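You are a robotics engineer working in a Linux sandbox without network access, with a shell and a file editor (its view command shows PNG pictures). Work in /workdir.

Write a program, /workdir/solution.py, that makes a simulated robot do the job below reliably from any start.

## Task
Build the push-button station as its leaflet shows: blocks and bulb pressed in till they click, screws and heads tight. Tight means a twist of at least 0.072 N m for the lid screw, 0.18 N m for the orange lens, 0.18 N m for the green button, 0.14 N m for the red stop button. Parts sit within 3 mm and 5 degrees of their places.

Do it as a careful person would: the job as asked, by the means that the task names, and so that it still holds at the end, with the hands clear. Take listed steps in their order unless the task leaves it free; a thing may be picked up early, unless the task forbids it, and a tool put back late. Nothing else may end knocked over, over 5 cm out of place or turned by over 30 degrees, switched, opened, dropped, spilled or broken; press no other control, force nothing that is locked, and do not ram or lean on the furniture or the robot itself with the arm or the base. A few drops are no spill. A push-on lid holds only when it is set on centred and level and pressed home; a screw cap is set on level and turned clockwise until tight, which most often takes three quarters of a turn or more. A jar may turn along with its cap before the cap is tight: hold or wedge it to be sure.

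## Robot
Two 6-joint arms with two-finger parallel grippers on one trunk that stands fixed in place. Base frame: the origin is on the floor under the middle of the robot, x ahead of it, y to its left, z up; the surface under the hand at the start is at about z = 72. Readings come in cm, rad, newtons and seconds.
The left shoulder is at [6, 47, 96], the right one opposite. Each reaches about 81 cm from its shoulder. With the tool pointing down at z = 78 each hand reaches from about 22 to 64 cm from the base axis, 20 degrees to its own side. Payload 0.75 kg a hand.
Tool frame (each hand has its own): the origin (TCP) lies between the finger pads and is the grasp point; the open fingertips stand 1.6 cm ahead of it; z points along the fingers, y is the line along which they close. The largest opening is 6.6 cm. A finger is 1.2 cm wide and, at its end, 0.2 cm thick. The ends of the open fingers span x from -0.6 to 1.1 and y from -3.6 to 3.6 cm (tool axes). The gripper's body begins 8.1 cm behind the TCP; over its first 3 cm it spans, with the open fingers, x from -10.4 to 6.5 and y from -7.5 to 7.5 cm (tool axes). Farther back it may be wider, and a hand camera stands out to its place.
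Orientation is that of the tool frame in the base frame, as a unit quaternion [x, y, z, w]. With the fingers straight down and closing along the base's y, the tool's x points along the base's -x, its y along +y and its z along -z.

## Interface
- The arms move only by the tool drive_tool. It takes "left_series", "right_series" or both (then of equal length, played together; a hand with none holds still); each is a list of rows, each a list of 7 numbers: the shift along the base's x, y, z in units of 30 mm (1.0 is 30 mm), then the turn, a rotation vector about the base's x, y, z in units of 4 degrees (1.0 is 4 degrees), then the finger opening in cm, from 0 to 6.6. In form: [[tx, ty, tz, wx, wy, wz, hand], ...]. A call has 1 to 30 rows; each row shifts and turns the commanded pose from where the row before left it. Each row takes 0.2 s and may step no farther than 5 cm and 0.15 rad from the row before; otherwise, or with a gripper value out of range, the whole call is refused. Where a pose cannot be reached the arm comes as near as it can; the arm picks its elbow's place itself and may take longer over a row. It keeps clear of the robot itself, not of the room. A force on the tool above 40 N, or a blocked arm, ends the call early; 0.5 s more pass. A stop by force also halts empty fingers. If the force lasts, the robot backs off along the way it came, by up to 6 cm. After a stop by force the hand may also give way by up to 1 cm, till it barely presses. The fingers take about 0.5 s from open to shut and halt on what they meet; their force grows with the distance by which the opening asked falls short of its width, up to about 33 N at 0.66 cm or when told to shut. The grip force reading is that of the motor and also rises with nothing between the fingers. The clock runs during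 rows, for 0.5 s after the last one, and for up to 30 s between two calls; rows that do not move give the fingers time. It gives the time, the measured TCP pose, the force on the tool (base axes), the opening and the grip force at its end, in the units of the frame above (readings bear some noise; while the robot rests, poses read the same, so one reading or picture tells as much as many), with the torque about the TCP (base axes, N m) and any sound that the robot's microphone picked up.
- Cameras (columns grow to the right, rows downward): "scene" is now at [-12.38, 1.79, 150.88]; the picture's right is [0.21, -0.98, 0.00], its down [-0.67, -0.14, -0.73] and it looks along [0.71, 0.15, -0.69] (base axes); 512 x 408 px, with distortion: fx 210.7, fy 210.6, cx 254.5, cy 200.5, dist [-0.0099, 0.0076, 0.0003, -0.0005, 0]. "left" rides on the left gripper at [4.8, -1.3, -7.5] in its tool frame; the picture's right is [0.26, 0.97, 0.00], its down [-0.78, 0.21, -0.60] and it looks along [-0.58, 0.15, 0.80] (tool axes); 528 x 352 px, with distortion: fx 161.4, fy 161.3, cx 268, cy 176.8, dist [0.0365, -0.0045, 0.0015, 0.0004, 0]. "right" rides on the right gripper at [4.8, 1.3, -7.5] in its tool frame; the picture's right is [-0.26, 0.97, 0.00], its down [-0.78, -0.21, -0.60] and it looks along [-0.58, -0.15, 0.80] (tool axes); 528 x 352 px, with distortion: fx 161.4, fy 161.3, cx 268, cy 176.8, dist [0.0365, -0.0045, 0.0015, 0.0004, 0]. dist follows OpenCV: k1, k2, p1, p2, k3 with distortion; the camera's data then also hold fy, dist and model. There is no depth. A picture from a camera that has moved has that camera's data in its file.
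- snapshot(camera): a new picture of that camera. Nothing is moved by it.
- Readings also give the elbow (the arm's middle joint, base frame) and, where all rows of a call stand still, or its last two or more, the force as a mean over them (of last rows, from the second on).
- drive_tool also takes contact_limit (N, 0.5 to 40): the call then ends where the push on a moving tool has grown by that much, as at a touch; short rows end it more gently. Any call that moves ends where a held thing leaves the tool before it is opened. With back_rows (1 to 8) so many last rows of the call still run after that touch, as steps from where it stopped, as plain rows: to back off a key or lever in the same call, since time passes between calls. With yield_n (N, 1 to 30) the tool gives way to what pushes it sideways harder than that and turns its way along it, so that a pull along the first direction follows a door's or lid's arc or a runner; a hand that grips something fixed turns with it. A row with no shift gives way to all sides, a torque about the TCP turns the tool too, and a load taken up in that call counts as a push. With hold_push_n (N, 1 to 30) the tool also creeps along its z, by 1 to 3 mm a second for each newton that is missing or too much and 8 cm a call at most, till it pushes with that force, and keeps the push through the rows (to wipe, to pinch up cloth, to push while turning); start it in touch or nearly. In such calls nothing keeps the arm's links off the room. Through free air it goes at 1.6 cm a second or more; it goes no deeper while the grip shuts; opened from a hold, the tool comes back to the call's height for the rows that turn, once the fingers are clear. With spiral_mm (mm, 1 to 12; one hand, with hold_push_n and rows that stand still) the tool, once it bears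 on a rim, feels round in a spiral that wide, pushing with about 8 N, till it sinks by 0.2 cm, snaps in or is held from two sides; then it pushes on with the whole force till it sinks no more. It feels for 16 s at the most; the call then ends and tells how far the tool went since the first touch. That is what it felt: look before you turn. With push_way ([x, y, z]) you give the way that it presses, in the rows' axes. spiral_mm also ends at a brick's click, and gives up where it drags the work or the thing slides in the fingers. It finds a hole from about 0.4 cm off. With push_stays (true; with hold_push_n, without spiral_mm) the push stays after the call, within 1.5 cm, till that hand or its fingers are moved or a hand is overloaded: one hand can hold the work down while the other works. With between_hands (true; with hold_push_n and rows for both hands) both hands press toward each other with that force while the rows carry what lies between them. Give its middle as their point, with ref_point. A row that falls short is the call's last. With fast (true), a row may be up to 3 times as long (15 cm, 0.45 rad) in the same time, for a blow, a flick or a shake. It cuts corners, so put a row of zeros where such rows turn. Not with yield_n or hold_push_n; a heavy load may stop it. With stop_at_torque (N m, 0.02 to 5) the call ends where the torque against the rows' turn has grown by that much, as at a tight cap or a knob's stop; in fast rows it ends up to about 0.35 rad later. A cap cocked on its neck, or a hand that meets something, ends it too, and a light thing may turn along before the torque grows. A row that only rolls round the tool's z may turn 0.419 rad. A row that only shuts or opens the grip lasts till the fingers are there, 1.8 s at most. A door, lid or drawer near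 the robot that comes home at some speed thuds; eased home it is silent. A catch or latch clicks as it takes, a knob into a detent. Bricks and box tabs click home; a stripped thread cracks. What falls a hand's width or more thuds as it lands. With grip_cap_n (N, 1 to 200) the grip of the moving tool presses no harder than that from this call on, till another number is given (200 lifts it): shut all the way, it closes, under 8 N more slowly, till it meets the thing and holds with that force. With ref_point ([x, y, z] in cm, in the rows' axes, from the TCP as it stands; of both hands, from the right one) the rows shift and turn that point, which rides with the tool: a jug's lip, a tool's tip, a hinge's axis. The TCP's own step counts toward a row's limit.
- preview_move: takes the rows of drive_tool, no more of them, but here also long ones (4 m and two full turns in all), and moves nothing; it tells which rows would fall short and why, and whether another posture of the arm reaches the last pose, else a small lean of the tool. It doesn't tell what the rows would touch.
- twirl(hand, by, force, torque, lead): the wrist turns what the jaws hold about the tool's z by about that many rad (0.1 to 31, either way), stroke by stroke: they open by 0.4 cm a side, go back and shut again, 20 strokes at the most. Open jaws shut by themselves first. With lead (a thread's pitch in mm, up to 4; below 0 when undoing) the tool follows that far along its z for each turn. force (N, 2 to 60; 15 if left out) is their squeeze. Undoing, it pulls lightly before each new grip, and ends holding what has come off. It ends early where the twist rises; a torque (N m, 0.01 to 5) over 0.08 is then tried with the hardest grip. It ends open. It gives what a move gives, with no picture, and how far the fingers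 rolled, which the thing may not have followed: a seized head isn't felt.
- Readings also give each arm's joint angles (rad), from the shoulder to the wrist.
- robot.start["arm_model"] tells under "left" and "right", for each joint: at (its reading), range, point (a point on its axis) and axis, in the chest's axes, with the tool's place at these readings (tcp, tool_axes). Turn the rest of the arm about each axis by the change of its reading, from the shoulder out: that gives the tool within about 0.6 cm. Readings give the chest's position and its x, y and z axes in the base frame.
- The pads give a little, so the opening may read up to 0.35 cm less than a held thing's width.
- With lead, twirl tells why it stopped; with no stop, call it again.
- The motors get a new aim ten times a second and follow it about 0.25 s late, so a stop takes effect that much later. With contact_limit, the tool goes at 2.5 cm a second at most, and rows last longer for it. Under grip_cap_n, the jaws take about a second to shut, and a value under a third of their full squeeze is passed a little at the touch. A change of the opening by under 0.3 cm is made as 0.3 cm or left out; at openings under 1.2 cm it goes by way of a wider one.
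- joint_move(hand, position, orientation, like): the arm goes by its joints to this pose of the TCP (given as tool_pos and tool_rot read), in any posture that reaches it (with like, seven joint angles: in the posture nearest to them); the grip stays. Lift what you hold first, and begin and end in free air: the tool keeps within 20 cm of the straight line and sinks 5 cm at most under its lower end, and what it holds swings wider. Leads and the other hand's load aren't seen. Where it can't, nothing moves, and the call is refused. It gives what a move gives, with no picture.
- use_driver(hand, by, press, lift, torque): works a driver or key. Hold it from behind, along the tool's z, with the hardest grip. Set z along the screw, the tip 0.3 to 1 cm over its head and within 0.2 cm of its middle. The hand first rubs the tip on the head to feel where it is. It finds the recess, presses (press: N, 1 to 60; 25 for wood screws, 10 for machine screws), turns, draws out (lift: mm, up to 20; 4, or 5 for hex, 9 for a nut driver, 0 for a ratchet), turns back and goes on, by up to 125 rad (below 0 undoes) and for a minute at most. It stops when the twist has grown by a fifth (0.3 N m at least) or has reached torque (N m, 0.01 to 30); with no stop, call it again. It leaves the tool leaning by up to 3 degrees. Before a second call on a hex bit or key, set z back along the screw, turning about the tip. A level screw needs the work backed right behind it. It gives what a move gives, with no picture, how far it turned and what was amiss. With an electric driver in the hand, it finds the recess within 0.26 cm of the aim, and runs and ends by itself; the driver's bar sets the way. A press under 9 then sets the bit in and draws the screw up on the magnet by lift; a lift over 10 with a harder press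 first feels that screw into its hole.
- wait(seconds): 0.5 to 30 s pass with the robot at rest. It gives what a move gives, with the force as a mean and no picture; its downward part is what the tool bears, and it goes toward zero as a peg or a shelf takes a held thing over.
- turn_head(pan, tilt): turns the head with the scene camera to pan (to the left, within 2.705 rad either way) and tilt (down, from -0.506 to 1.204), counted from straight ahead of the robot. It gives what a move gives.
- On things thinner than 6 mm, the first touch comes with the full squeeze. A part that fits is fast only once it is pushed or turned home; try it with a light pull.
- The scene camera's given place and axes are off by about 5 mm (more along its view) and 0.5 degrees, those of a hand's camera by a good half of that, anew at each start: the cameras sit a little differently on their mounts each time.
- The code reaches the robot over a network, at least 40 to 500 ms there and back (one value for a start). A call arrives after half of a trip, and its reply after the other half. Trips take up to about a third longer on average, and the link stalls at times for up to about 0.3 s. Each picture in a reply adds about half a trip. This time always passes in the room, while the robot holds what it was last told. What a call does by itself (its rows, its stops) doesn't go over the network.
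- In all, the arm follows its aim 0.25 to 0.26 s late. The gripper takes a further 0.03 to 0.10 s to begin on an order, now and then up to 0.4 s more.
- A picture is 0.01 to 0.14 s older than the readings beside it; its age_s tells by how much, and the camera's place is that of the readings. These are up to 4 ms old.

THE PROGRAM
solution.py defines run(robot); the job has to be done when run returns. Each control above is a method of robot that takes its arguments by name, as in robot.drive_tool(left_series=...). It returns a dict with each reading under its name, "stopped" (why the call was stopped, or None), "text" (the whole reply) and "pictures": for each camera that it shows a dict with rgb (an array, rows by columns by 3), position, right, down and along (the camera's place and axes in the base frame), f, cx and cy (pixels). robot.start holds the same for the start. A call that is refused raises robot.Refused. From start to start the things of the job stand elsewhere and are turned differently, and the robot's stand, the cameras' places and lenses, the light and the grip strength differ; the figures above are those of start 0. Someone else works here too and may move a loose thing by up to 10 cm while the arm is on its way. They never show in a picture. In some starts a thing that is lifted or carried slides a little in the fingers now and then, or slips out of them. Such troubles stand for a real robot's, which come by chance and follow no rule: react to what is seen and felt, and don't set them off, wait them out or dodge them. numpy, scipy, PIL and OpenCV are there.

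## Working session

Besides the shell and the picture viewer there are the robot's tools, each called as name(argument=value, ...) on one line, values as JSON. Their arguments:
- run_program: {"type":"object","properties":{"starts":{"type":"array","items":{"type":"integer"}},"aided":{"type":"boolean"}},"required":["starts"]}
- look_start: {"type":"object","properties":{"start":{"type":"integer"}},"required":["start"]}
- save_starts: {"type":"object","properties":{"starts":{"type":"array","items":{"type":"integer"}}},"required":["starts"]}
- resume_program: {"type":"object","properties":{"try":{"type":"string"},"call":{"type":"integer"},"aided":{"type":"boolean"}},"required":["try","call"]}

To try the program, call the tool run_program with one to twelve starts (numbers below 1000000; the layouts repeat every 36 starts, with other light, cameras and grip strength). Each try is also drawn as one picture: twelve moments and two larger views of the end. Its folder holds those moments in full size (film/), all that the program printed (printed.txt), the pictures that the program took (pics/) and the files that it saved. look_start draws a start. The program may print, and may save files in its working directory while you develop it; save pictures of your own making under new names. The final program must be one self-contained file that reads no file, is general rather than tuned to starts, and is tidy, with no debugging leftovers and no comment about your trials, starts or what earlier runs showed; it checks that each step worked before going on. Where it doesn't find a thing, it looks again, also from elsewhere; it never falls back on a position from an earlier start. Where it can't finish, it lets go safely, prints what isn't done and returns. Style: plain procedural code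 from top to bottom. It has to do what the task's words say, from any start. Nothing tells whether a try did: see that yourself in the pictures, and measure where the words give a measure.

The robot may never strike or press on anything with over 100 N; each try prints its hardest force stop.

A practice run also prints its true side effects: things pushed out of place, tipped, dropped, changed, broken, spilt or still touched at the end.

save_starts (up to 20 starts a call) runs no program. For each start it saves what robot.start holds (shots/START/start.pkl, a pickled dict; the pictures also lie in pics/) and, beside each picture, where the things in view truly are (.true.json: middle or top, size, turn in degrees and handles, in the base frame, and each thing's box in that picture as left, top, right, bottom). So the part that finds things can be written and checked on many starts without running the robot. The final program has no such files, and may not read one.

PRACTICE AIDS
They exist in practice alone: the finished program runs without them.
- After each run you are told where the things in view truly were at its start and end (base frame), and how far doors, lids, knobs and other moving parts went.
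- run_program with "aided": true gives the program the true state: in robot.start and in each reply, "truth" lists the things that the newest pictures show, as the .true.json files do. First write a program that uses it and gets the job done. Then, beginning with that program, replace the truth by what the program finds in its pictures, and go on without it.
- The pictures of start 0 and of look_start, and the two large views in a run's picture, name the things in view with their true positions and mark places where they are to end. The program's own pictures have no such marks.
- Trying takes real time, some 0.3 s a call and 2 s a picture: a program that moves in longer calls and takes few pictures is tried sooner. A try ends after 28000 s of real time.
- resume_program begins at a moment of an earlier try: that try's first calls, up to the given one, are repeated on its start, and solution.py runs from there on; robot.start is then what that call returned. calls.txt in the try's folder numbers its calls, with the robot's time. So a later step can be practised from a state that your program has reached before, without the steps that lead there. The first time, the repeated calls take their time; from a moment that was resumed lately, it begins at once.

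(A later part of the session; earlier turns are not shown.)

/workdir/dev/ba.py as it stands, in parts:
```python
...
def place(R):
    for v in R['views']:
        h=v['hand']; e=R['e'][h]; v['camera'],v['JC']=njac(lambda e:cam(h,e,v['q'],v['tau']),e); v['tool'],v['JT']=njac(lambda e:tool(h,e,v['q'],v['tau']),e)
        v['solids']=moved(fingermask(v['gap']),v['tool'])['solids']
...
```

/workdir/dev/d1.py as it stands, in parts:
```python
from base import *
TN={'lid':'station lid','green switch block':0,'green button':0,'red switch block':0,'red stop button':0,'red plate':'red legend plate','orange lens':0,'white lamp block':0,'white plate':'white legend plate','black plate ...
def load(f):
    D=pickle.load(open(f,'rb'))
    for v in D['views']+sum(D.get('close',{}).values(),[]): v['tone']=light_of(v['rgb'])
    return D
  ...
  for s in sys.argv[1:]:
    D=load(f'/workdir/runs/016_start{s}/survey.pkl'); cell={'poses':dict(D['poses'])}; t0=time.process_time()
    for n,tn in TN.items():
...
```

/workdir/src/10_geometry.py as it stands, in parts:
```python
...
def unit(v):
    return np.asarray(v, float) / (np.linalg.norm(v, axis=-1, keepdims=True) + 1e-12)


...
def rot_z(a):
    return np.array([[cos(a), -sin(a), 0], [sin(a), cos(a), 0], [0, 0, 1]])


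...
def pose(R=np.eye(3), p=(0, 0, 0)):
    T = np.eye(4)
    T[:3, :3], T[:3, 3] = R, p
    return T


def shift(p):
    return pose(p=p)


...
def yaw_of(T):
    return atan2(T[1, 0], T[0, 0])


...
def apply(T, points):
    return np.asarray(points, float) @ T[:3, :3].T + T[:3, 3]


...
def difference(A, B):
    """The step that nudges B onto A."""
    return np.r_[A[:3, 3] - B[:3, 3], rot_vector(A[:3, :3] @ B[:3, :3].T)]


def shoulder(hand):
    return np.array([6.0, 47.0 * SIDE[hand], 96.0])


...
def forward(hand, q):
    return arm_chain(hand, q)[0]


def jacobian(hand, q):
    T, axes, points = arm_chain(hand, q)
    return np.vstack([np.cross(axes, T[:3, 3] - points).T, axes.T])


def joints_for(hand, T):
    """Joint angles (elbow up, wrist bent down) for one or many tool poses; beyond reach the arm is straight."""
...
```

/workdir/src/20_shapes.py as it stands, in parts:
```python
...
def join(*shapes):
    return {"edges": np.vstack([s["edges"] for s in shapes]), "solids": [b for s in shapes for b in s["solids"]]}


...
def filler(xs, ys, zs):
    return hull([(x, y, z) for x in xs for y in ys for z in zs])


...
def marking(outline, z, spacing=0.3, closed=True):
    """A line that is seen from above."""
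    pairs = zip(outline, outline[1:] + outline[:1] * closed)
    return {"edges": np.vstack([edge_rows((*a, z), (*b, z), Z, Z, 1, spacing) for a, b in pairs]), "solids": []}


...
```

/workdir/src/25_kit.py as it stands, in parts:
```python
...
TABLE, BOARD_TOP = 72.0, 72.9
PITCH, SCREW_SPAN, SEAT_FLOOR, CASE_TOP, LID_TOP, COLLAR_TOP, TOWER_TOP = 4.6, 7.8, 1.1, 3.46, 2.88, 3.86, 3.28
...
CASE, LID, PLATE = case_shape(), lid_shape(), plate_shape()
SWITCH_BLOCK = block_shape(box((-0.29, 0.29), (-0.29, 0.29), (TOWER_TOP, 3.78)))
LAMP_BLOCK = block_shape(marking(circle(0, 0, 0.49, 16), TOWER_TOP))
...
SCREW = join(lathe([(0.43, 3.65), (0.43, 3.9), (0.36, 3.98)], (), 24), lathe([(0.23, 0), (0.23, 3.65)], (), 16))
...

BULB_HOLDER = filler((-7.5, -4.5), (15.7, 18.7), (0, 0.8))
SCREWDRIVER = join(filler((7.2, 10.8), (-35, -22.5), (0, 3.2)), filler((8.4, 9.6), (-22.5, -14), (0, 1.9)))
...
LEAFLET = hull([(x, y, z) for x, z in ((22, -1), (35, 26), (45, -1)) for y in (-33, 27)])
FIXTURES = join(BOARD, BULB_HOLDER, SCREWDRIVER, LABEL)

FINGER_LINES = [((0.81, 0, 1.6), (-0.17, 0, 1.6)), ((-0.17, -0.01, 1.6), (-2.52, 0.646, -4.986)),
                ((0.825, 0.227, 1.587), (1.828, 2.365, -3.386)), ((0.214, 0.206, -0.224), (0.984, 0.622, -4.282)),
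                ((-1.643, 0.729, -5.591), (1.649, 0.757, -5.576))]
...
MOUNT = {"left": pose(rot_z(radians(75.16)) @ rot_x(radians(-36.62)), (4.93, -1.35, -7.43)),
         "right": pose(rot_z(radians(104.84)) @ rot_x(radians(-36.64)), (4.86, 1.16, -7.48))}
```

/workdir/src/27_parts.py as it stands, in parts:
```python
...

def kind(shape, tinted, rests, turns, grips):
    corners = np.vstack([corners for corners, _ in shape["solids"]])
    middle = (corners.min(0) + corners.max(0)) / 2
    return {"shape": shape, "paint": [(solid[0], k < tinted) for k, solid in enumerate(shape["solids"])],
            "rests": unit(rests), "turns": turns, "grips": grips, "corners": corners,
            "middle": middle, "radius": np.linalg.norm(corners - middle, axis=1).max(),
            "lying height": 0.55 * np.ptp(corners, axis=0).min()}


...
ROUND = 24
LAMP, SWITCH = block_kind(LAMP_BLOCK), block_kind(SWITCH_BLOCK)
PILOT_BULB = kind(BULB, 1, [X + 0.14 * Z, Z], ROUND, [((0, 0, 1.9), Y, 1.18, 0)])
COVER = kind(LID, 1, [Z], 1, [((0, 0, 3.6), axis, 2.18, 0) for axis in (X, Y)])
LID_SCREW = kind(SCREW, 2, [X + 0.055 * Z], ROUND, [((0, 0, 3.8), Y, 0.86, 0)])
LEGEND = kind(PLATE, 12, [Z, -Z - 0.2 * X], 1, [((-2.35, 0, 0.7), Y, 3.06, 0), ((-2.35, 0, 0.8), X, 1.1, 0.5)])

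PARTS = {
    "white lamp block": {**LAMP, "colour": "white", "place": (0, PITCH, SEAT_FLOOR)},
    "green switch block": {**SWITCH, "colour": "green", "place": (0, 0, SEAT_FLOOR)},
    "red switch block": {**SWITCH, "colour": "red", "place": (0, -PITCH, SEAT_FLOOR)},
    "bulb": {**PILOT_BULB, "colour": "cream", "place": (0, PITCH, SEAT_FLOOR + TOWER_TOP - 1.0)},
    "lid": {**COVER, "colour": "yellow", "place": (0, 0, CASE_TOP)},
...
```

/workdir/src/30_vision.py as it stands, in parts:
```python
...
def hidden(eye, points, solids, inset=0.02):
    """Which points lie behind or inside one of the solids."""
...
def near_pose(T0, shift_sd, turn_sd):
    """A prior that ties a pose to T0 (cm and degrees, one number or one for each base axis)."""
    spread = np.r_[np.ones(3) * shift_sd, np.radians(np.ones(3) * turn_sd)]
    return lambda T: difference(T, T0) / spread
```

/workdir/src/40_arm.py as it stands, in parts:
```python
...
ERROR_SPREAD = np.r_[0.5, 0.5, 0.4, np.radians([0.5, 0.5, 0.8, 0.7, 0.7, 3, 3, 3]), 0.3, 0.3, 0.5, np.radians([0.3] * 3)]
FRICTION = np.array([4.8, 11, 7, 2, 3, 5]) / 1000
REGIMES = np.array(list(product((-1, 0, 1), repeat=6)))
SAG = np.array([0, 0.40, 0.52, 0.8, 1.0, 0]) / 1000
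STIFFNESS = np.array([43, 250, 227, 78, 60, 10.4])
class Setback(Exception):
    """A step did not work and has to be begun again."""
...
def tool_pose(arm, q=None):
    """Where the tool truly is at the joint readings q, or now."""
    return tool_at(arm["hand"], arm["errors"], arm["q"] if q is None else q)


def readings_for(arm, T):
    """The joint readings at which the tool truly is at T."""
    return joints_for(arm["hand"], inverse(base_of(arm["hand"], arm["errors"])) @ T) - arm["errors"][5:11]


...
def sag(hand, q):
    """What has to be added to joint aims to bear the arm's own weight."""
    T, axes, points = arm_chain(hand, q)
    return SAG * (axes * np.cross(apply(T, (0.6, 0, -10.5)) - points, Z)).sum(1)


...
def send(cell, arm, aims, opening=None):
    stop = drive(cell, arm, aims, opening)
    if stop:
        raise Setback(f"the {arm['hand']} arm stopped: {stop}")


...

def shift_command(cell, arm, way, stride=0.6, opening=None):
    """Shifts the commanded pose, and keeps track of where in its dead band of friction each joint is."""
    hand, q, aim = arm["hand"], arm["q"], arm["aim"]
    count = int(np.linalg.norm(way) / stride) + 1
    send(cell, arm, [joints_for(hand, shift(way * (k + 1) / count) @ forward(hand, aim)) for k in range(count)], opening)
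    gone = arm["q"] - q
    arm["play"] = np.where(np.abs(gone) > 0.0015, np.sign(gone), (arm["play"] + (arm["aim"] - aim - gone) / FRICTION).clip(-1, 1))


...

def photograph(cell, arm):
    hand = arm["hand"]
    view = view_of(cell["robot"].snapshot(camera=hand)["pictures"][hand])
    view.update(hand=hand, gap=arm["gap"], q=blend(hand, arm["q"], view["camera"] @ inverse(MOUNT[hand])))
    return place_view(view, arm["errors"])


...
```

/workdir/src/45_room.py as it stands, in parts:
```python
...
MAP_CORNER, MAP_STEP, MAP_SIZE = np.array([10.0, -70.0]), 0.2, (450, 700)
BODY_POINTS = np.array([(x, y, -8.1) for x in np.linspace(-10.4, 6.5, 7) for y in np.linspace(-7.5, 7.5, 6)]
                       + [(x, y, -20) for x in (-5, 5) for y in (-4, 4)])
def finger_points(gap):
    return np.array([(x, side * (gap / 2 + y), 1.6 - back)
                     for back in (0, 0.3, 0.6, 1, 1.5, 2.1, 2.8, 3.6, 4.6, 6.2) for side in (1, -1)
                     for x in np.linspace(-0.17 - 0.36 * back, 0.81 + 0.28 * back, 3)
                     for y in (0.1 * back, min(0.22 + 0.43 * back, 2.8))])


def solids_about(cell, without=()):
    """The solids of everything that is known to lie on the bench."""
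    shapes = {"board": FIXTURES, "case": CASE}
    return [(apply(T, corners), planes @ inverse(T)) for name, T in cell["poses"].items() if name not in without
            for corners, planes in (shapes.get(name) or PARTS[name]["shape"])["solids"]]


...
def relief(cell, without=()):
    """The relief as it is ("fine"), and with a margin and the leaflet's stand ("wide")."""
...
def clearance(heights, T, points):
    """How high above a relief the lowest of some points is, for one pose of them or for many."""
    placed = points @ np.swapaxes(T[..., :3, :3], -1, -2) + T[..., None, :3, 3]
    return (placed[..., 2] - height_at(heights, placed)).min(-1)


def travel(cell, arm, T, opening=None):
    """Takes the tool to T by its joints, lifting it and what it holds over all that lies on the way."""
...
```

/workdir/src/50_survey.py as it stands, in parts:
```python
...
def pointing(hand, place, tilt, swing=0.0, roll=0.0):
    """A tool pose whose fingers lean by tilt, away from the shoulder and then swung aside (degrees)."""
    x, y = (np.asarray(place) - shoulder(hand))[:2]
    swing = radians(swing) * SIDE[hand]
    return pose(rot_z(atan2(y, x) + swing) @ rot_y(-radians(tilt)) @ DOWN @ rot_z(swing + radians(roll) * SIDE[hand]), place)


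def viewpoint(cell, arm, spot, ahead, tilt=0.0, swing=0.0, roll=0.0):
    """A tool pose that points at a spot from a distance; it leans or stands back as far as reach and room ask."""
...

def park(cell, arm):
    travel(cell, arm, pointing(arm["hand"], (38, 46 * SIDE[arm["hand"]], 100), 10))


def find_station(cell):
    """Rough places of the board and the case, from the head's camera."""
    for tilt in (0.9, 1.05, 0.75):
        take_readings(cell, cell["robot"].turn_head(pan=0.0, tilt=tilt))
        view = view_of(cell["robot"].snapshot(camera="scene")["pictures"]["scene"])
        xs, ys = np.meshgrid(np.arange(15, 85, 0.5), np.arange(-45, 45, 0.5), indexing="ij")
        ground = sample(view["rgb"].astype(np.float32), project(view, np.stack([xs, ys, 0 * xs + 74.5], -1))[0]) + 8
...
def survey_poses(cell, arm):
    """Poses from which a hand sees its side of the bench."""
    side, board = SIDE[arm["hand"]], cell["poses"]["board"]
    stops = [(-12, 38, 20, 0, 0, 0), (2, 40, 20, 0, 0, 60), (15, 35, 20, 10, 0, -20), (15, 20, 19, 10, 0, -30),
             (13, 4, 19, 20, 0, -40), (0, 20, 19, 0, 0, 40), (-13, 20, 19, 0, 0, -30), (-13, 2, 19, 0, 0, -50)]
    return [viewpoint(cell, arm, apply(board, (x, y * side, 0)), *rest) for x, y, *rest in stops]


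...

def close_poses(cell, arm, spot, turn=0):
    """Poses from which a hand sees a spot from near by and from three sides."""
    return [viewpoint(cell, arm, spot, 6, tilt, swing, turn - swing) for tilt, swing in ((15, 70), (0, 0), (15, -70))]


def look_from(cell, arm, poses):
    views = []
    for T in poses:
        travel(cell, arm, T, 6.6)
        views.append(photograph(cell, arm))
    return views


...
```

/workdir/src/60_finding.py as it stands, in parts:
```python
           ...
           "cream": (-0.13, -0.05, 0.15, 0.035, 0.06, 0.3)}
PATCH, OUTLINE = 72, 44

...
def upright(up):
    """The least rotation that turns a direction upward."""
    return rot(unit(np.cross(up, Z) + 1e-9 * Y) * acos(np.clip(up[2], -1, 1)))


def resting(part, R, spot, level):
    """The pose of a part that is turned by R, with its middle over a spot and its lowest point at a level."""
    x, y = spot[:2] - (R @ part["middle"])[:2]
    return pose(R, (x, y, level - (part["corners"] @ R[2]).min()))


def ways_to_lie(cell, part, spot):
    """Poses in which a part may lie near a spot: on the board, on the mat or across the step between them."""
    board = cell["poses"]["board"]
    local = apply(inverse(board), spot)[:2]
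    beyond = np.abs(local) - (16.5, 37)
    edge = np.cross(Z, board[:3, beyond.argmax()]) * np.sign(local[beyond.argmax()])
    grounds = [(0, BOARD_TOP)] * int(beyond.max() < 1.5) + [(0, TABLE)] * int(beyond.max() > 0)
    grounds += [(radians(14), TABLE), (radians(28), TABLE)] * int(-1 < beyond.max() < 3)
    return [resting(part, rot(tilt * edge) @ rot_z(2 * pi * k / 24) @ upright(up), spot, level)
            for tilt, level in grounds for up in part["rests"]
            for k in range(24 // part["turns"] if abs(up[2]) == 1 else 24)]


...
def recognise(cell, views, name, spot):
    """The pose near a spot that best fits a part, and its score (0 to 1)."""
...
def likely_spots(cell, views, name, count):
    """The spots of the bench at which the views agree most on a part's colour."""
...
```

View /workdir/v/a.png

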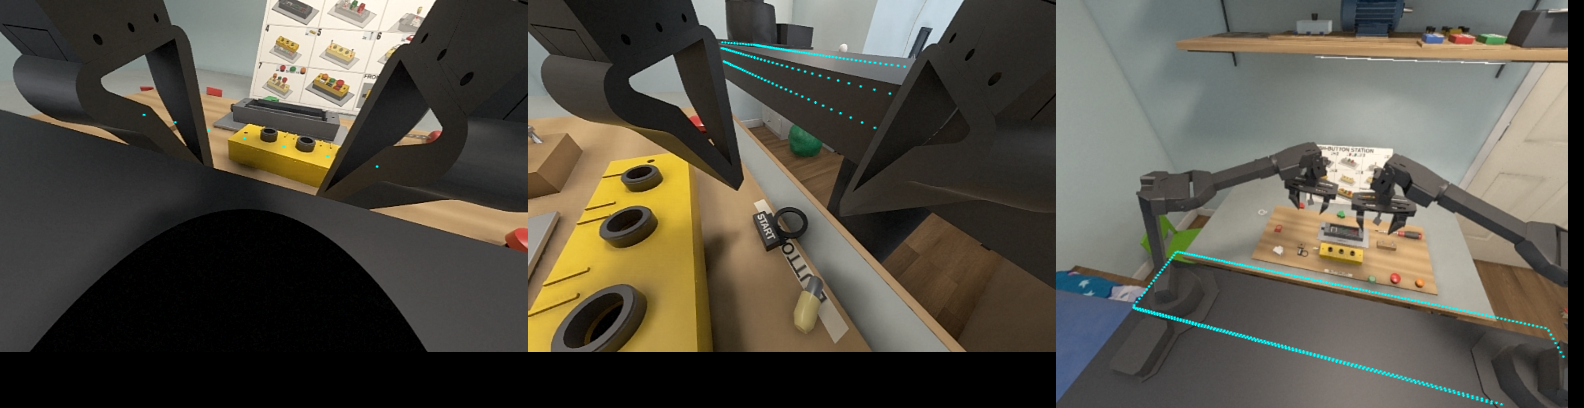

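```bash
cd /workdir; python - <<'E'
s=open('src/25_kit.py').read()
s=s.replace('FIXTURES = join(','DECK = filler((-20, 19), (-62, 62), (TABLE, 83.4))\nFIXTURES = join(')
s=s.replace('SWITCH_BLOCK = block','''RIBS = join(*[marking([(-2.7, y + aside), (-1.4, y + aside)], LID_TOP + 0.05, closed=False)
              for y in (-PITCH, 0, PITCH) for aside in (-1.72, 1.72)])
SWITCH_BLOCK = block''')
open('src/25_kit.py','w').write(s)
s=open('src/45_room.py').read()
s=s.replace('''    """The solids of everything that is known to lie on the bench."""''','''    """The solids of the robot's deck and of everything that is known to lie on the bench."""''')
s=s.replace('''PARTS[name]["shape"])["solids"]]
''','''PARTS[name]["shape"])["solids"]] + DECK["solids"]
''')
open('src/45_room.py','w').write(s)
s=open('src/50_survey.py').read()
a=s.index('def close_poses'); b=s.index('def look_from')
s=s[:a]+'''def close_poses(cell, arm, spot, without=()):
    """Poses from which a hand sees a spot from near by and from three sides, as free from other things as can be."""
    others, choices = solids_about(cell, without), []
    for turn in (0, 45, -45, 90, -90):
        poses = [viewpoint(cell, arm, spot, 6, tilt, swing - turn, turn - swing) for tilt, swing in ((15, 70), (0, 0), (15, -70))]
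        eyes = [(T @ MOUNT[arm["hand"]])[:3, 3] for T in poses]
        choices.append((sum(hidden(eye, spot + np.array([X, -X, Y, -Y]), others).sum() for eye in eyes), poses))
        if not choices[-1][0]:
            break
    return min(choices, key=lambda choice: choice[0])[1]


'''+s[b:]
s=s.replace('''def park(cell, arm):
    travel(cell, arm, pointing(arm["hand"], (38, 46 * SIDE[arm["hand"]], 100), 10))
''','''def park(cell, arm):
    T = pointing(arm["hand"], (38, 46 * SIDE[arm["hand"]], 100), 10)
    if np.linalg.norm(difference(T, tool_pose(arm))[:3]) > 6:
        travel(cell, arm, T)


def make_way(cell, arm):
    """Parks the other arm."""
    park(cell, next(other for other in cell["arms"].values() if other is not arm))
''')
s=s.replace('''def look_from(cell, arm, poses):
    views = []''','''def look_from(cell, arm, poses):
    make_way(cell, arm)
    views = []''')
open('src/50_survey.py','w').write(s)
s=open('src/40_arm.py').read()
a=s.index('def shift_command'); b=s.index('def photograph')
s=s[:a]+'''def shift_command(cell, arm, ways, opening=None):
    """Shifts the commanded pose by each of the ways, all counted from where it is now."""
    command = forward(arm["hand"], arm["aim"])
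    send(cell, arm, [joints_for(arm["hand"], shift(way) @ command) for way in ways], opening)


def set_fingers(cell, arm, opening, rows=2):
    send(cell, arm, [arm["aim"]] * rows, opening)


def align(cell, arm, T, point, tolerance, up=Z):
    """In free air: comes down onto T again and again, till a point of the tool is over its place.

    Friction and the coarse steps of the motors spoil small corrections. So each try comes the same way,
    from above and from one side, with the same commanded orientation. Returns by how much the point is off.
    """
    hand, q = arm["hand"], readings_for(arm, T)
    aside = unit(np.cross(Z, T[:3, 3] - shoulder(hand)))
    rates = np.linalg.solve(jacobian(hand, q), np.c_[np.r_[-up, 0, 0, 0], np.r_[-aside, 0, 0, 0]])
    side = 1 if rates[0, 0] * rates[0, 1] >= 0 else -1
    play = (rates @ (1.5, 0.7 * side) / FRICTION).clip(-1, 1)
    command = forward(hand, q + sag(hand, q) + FRICTION * play)
    ways = [2.0 * up, 2.2 * up + 0.8 * side * aside, 2.2 * up + 0.8 * side * aside] + [k * up for k in (2.0, 1.2, 0.7, 0.3, 0)]
    for tries in range(10):
        send(cell, arm, [joints_for(hand, shift(way) @ command) for way in ways])
        arm["play"] = play
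        miss = apply(tool_pose(arm), point) - apply(T, point)
        if np.linalg.norm(miss - (miss @ up) * up) < tolerance * (1 + tries / 8) and -0.15 < miss @ up < 0.3:
            break
        command = shift(-miss * max(1 - 0.2 * tries, 0.5)) @ command
    return miss


def lower(cell, arm, point, goal, up=Z, give=0.45):
    """Comes down till a point of the tool is level with the goal, or till it bears on something.

    Returns how high above the goal it has stayed.
    """
    height, lost = (apply(tool_pose(arm), point) - goal) @ up, 0
    for _ in range(25):
        if height < 0.06 or lost > give:
            break
        step = np.clip(0.7 * height, 0.14, 0.25 if lost > 0.15 else 0.45)
        shift_command(cell, arm, [-step * up])
        before, height = height, (apply(tool_pose(arm), point) - goal) @ up
        lost = max(0, lost + step - 1.3 * (before - height))
    return height


def bearing(arm, force):
    """What has to be added to the joint aims for the tool to exert a force (N)."""
    return jacobian(arm["hand"], arm["q"])[:3].T @ force / 100 / STIFFNESS


'''+s[b:]
s=s.replace('REGIMES = np.array(list(product((-1, 0, 1), repeat=6)))\n','').replace('[4.8, 11, 7, 2, 3, 5]','[5.2, 12, 7, 2, 3, 5]')
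open('src/40_arm.py','w').write(s)
s=open('src/27_parts.py').read()
s=s.replace("LEGEND = kind(PLATE, 12, [Z, -Z - 0.2 * X]","LEGEND = kind(PLATE, 12, [Z, X, -Z - 0.2 * X]").replace("[X + 0.14 * Z, Z], ROUND","[X, Z], ROUND")
open('src/27_parts.py','w').write(s)
E
cat >> src/60_finding.py <<'E'


def edges_found(views, shape, T, others=()):
    """The share of a shape's edges that show where they would be at T."""
    return fit(views, shape, T, near_pose(T, 0.03, 0.3), (2,), others)[1]


def note_part(cell, views, name, T):
    """Keeps the pose of a part. The lid's ends are alike but for its ribs."""
    if name == "lid":
        T = max((T, T @ pose(rot_z(pi))), key=lambda turned: edges_found(views, join(RIBS, {**LID, "edges": LID["edges"][:0]}), turned))
    cell["poses"][name] = T


def search(cell, views, names):
    """Looks for parts all over the views. Returns, for each, the spots where it might be."""
    spots = {}
    for name in sorted(names, key=lambda name: (name.endswith("plate"), -PARTS[name]["radius"])):
        cell["poses"].pop(name, None)
        taken = [middle_of(cell, other) for other in PARTS if other in cell["poses"]]
        holes = list(apply(cell["poses"]["board"], SCREW_HOLES)) if name.endswith("screw") else []
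        spots[name] = [spot for spot in holes + likely_spots(cell, views, name, 6)
                       if all(np.linalg.norm((spot - other)[:2]) > 1.8 for other in taken)]
        best = (None, 0)
        for spot in spots[name]:
            if best[1] < 0.55:
                best = max(best, recognise(cell, views, name, spot), key=lambda result: result[1])
        if best[1] > RECOGNISED:
            note_part(cell, views, name, best[0])
    return spots


def middle_of(cell, name):
    return apply(cell["poses"][name], PARTS[name]["middle"])


def nearest_arm(cell, spot):
    return cell["arms"]["left" if spot[1] > 0 else "right"]


def inspect(cell, name, spot):
    """Takes a close look at a spot. Returns whether the part is there."""
    arm = nearest_arm(cell, spot)
    views = look_from(cell, arm, close_poses(cell, arm, spot, [name]))
    T, score = recognise(cell, views, name, spot)
    cell["poses"].pop(name, None)
    if score > RECOGNISED:
        note_part(cell, views, name, T)
    return name in cell["poses"]


def locate(cell, name):
    """Measures where a loose part lies. If it is not where it was, the whole bench is searched anew."""
    if name in cell["poses"] and inspect(cell, name, middle_of(cell, name)):
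        return
    views = [view for arm in cell["arms"].values() for view in look_from(cell, arm, survey_poses(cell, arm))]
    loose = [other for other in PARTS if other not in cell["fitted"]]
    for other in loose:
        cell["poses"].pop(other, None)
    spots = search(cell, views, loose)[name][:3]
    if not any(inspect(cell, name, spot) for spot in ([middle_of(cell, name)] if name in cell["poses"] else []) + spots):
        raise Setback(f"the {name} was not found")
E
python - <<'E'
s=open('/workdir/src/60_finding.py').read()
s=s.replace('PATCH, OUTLINE = 72, 44','PATCH, OUTLINE, RECOGNISED = 72, 44, 0.28')
s=s.replace('''    return [resting(part, rot(tilt * edge) @ rot_z(2 * pi * k / 24) @ upright(up), spot, level)
            for tilt, level in grounds for up in part["rests"]
''','''    in_holder = part["shape"] is SCREW and np.linalg.norm(SCREW_HOLES[:, :2] - local, axis=1).min() < 1
    return [resting(part, rot(tilt * edge) @ rot_z(2 * pi * k / 24) @ upright(up), spot, level)
            for tilt, level in grounds for up in ([Z] if in_holder else part["rests"])
''')
open('/workdir/src/60_finding.py','w').write(s)
s=open('/workdir/src/25_kit.py').read()
s=s.replace('BULB_HOLDER =','SCREW_HOLES = np.array([(1, -16.8, 3), (1, -21.2, 3)])\nBULB_HOLDER =')
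open('/workdir/src/25_kit.py','w').write(s)
E
cat > src/70_planning.py <<'E'
# ---------------------------------------------------------------- planning grips and regrips

def grips_of(part):
    """Every way to hold a part: the tool's poses in the part's frame, the widths gripped and the costs."""
    grips = []
    for middle, axis, width, cost in part["grips"]:
        points = finger_points(width + 0.15)
        for turn, flip, bite in product(np.radians(range(0, 360, 10)), (1, -1), (0.5, 0.28)):
            along = rot(turn * axis) @ -Z
            R = np.c_[np.cross(flip * axis, along), flip * axis, along]
            G = pose(R, middle - R @ (PAD_X, 0, FINGER_TIP - bite))
            placed = apply(G, points)
            if not any(((placed @ planes[:, :3].T + planes[:, 3]).max(1) < 0).any() for _, planes in part["shape"]["solids"]):
                grips.append((G, width, cost + 1.5 * (0.5 - bite)))
    return [np.array(column) for column in zip(*grips)]


def alike(part, T):
    """The poses in which a part looks as it does at T, as far as they matter for gripping it."""
    turns = part["turns"]
    if turns == ROUND and abs(T[2, 2]) < 0.75:
        T, turns = T @ pose(rot_z(atan2(T[2, 1], T[2, 0]))), 2
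    return [T @ pose(rot_z(2 * pi * k / turns)) for k in range(turns)]


def posture_cost(q):
    """High where the arm is near its limits or nearly straight in the elbow or the wrist."""
    within = ((q > JOINT_LOW + 0.1) & (q < JOINT_HIGH - (0.1, 0.02, 0.1, 0.1, 0.1, 0.1))).all(-1)
    within &= (q[..., 2] > 0.5) & (np.abs(q[..., 3]) < 2) & (q[..., 4] > 0.22)
    return np.where(within, 6 * (1.05 - q[..., 2]).clip(0) ** 2 + 3 * (0.75 - q[..., 4]).clip(0) ** 2
                    + 0.01 * q[..., 5] ** 2, np.inf)


def holding_costs(arm, room, poses, grips):
    """For each pose of a part and each grip, how awkward it is to take the part or to let it go."""
    tools, widths, _ = grips
    heights = np.einsum("pi,gij->pgj", poses[:, 2, :3], tools[:, :3, :3])
    costs = np.full(heights.shape[:2], np.inf)
    for width in np.unique(widths):
        p, g = np.nonzero((heights[..., 2] < -0.45) & (np.abs(heights[..., 1]) < 0.6) & (widths == width))
        T = poses[p] @ tools[g]
        cost = posture_cost(readings_for(arm, T)) + 0.4 * np.arccos(-T[:, 2, 2].clip(-1, 1)) ** 2 + 2 * T[:, 2, 1] ** 2
        p, g, T, cost = (column[np.isfinite(cost)] for column in (p, g, T, cost))
        tight = clearance(room["fine"], T, np.vstack([finger_points(width + 0.1), finger_points(width + 0.6)]))
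        spread = clearance(room["fine"], T, finger_points(width + 1.5))
        body = clearance(room["wide"], T, BODY_POINTS)
        cost += 4 * (0.15 - tight).clip(0) + 0.3 * (spread < 0) + 0.7 * (1 - body).clip(0) ** 2
        costs[p, g] = np.where((tight > 0) & (body > -1.5), cost, np.inf)
    return costs


def free_spots(cell, room, radius):
    """Bare spots of the board on which a part can be put down: one handy for each arm and two between them."""
    bare = np.uint8(np.abs(room["fine"] - BOARD_TOP) < 0.05)
    space = cv2.distanceTransform(bare, cv2.DIST_L2, 5)[::5, ::5] * MAP_STEP
    points = np.dstack([*(np.indices(space.shape) * 5 * MAP_STEP + MAP_CORNER[:, None, None]), 0 * space + BOARD_TOP])
    left, right = (np.linalg.norm((points - shoulder(hand))[..., :2], axis=-1) for hand in SIDE)
    cramped = 4 * (radius + 3.5 - space).clip(0) + 1000 * (space < radius + 0.7)
    spots = []
    for cost in (np.abs(left - 44), np.abs(right - 44), 2 * np.maximum(left, right), 2 * np.maximum(left, right)):
        if cramped.min() < 1000:
            spots.append(points.reshape(-1, 3)[(cost + cramped + 0.05 * np.abs(points[..., 1])).argmin()])
            cramped = cramped + 1000 * (np.linalg.norm(points - spots[-1], axis=-1) < 5)
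    return spots


def plan(cell, name, goals):
    """The first move of the easiest way to bring a part to one of the goal poses, with regrips where needed."""
    part, room = PARTS[name], relief(cell, [name])
    grips = grips_of(part)
    places = [(cell["poses"][name], np.inf)] + [(T, 0) for T in goals]
    for spot, (k, up) in product(free_spots(cell, room, part["radius"]), enumerate(part["rests"][:part["steady"]])):
        yaws = range(24 // part["turns"] if abs(up[2]) == 1 else 24)
        places += [(resting(part, rot_z(2 * pi * yaw / 24) @ upright(up), spot, BOARD_TOP), 1.5 + 0.3 * k) for yaw in yaws]
    owner, poses = map(np.array, zip(*[(k, T) for k, (place, _) in enumerate(places) for T in alike(part, place)]))
    arms, final = list(cell["arms"].values()), (owner > 0) & (owner <= len(goals))
    costs = np.array([holding_costs(arm, room, poses, grips) for arm in arms]) * (1 + final[:, None])
    tolls, remaining = np.array([toll for _, toll in places])[owner], np.where(final, 0, np.inf)
    for _ in range(4):
        leaving = costs + remaining[:, None]
        taking = costs + leaving.min(1, keepdims=True) + grips[2]
        best = np.minimum.reduceat(taking.min((0, 2)), np.searchsorted(owner, range(len(places))))
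        remaining = np.where(final, 0, best[owner] + tolls)
    if not np.isfinite(best[0]):
        raise Setback(f"there is no way to take the {name} to its place")
    first = taking[:, owner == 0]
    hand, start, grip = np.unravel_index(first.argmin(), first.shape)
    end = leaving[hand, :, grip].argmin()
    return {"arm": arms[hand], "from": poses[start], "to": poses[end], "final": final[end], "grip": grips[0][grip],
            "width": grips[1][grip], "cost": best[0]}
E
python - <<'E'
s=open('/workdir/src/25_kit.py').read()
s=s.replace('\nFINGER_LINES =','\nPAD_X, FINGER_TIP = 0.32, 1.6\nFINGER_LINES =')
open('/workdir/src/25_kit.py','w').write(s)
s=open('/workdir/src/27_parts.py').read()
s=s.replace('def kind(shape, tinted, rests, turns, grips):','def kind(shape, tinted, rests, turns, grips, steady=2):').replace('"rests": unit(rests), "turns"','"rests": unit(rests), "steady": steady, "turns"').replace("Y, 1.18, 0)])","Y, 1.18, 0)], 1)")
open('/workdir/src/27_parts.py','w').write(s)
E
cat > dev/d3.py <<'E'
from d1 import *
for s in sys.argv[1:]:
    D=load(f'/workdir/runs/016_start{s}/survey.pkl'); cell={'poses':dict(D['poses']),'arms':D['arms'],'fitted':{}}; t0=time.process_time()
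    search(cell,D['views'],list(PARTS)); T=cell['poses']['lid']; R=join(RIBS,{**LID,'edges':LID['edges'][:0]})
    print(s,'missing',[n for n in PARTS if n not in cell['poses']],'lid',round(degrees(yaw_of(T))),D['truth']['station lid']['yaw']+90,[round(edges_found(D['close']['station lid'],R,t),2) for t in (T,T@pose(rot_z(pi)))],'cpu %.1f'%(time.process_time()-t0)); t0=time.process_time()
    for n,p in PARTS.items():
        goal=cell['poses']['case']@shift(p['place'])
        if n in cell['poses']:
          try:
            m=plan(cell,n,[shift(.7*Z*('screw' in n))@goal]); tl=lambda P:degrees(acos(-(P@m['grip'])[2,2].clip(-1,1)))
            print('%s %s%s %.1f %d>%d;'%(''.join(w[0] for w in n.split())+n[-1],m['arm']['hand'][0],'!' if m['final'] else '',m['cost'],tl(m['from']),tl(m['to'])),end=' ')
          except Setback: print(n,'NOPLAN;',end=' ')
        cell['poses'][n]=goal
    print('cpu %.1f'%(time.process_time()-t0))
E
cd dev; python d3.py 2 5 24 > /tmp/o1 & python d3.py 13 7 32 > /tmp/o2; wait; cat /tmp/o1 /tmp/o2
```

```text
2 missing ['left screw', 'right screw'] lid 0 0.0 [np.float64(0.63), np.float64(0.06)] cpu 10.2
wlbk l! 1.3 50>39; gsbk l 3.2 9>10; rsbk r 3.4 39>50; bb l! 2.0 25>59; ld l! 0.1 10>9; wpe l! 0.0 0>0; bpe l 2.9 8>10; rpe l! 0.8 38>19; gbn r 3.1 39>40; ols r! 1.1 39>39; rsbn r! 0.2 8>19; cpu 30.6
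5 missing ['left screw', 'right screw'] lid 0 0.0 [np.float64(0.61), np.float64(0.06)] cpu 9.2
wlbk r 3.2 20>19; gsbk l! 2.1 32>39; rsbk l 5.3 9>10; bb l 3.7 6>9; ld r! 0.3 19>20; wpe l 2.3 0>0; bpe l 2.2 0>0; rpe l 2.3 23>10; gbn r! 0.2 20>20; ols r! 1.1 40>50; rsbn r! 0.2 10>20; cpu 25.8
24 missing ['right screw'] lid 1 0.0 [np.float64(0.61), np.float64(0.05)] cpu 10.3
wlbk l! 0.2 19>20; green switch block NOPLAN; red switch block NOPLAN; bb l 3.6 14>10; ld r! 0.1 10>9; lsw r! 0.4 26>30; wpe l! 1.3 42>20; bpe l! 2.2 30>30; red plate NOPLAN; gbn r! 0.2 10>10; ols r 3.3 40>50; rsbn r! 0.0 0>0; cpu 27.7
13 missing ['left screw', 'right screw'] lid 35 35.0 [np.float64(0.76), np.float64(0.09)] cpu 11.6
wlbk l! 0.1 9>9; gsbk l 4.1 15>30; red switch block NOPLAN; bb l 3.8 4>0; ld l! 0.2 20>20; wpe l! 0.6 19>10; bpe l! 0.8 9>10; rpe l! 1.6 19>20; gbn l! 0.4 30>30; ols r 1.6 10>9; rsbn r! 0.3 17>30; cpu 27.7
7 missing ['left screw', 'right screw'] lid 172 173.0 [np.float64(0.6), np.float64(0.04)] cpu 10.1
wlbk l! 0.0 0>0; gsbk l 4.0 29>30; rsbk l! 1.3 41>39; bb l 3.4 10>10; ld l! 0.1 9>9; wpe l! 0.4 0>0; bpe l! 0.2 0>0; rpe l! 1.4 9>9; gbn r! 0.4 30>29; ols r! 1.3 24>39; rsbn r! 0.2 8>19; cpu 29.4
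32 missing ['left screw', 'right screw', 'black plate'] lid 174 175.0 [np.float64(0.7), np.float64(0.03)] cpu 9.6
wlbk l 3.7 0>0; green switch block NOPLAN; rsbk l 3.7 30>40; bb l! 0.8 31>49; ld l! 0.3 10>9; wpe l! 0.1 0>0; rpe l! 0.6 20>19; gbn r 3.9 24>60; ols r! 1.3 40>39; rsbn r! 0.2 13>19; cpu 28.5
```

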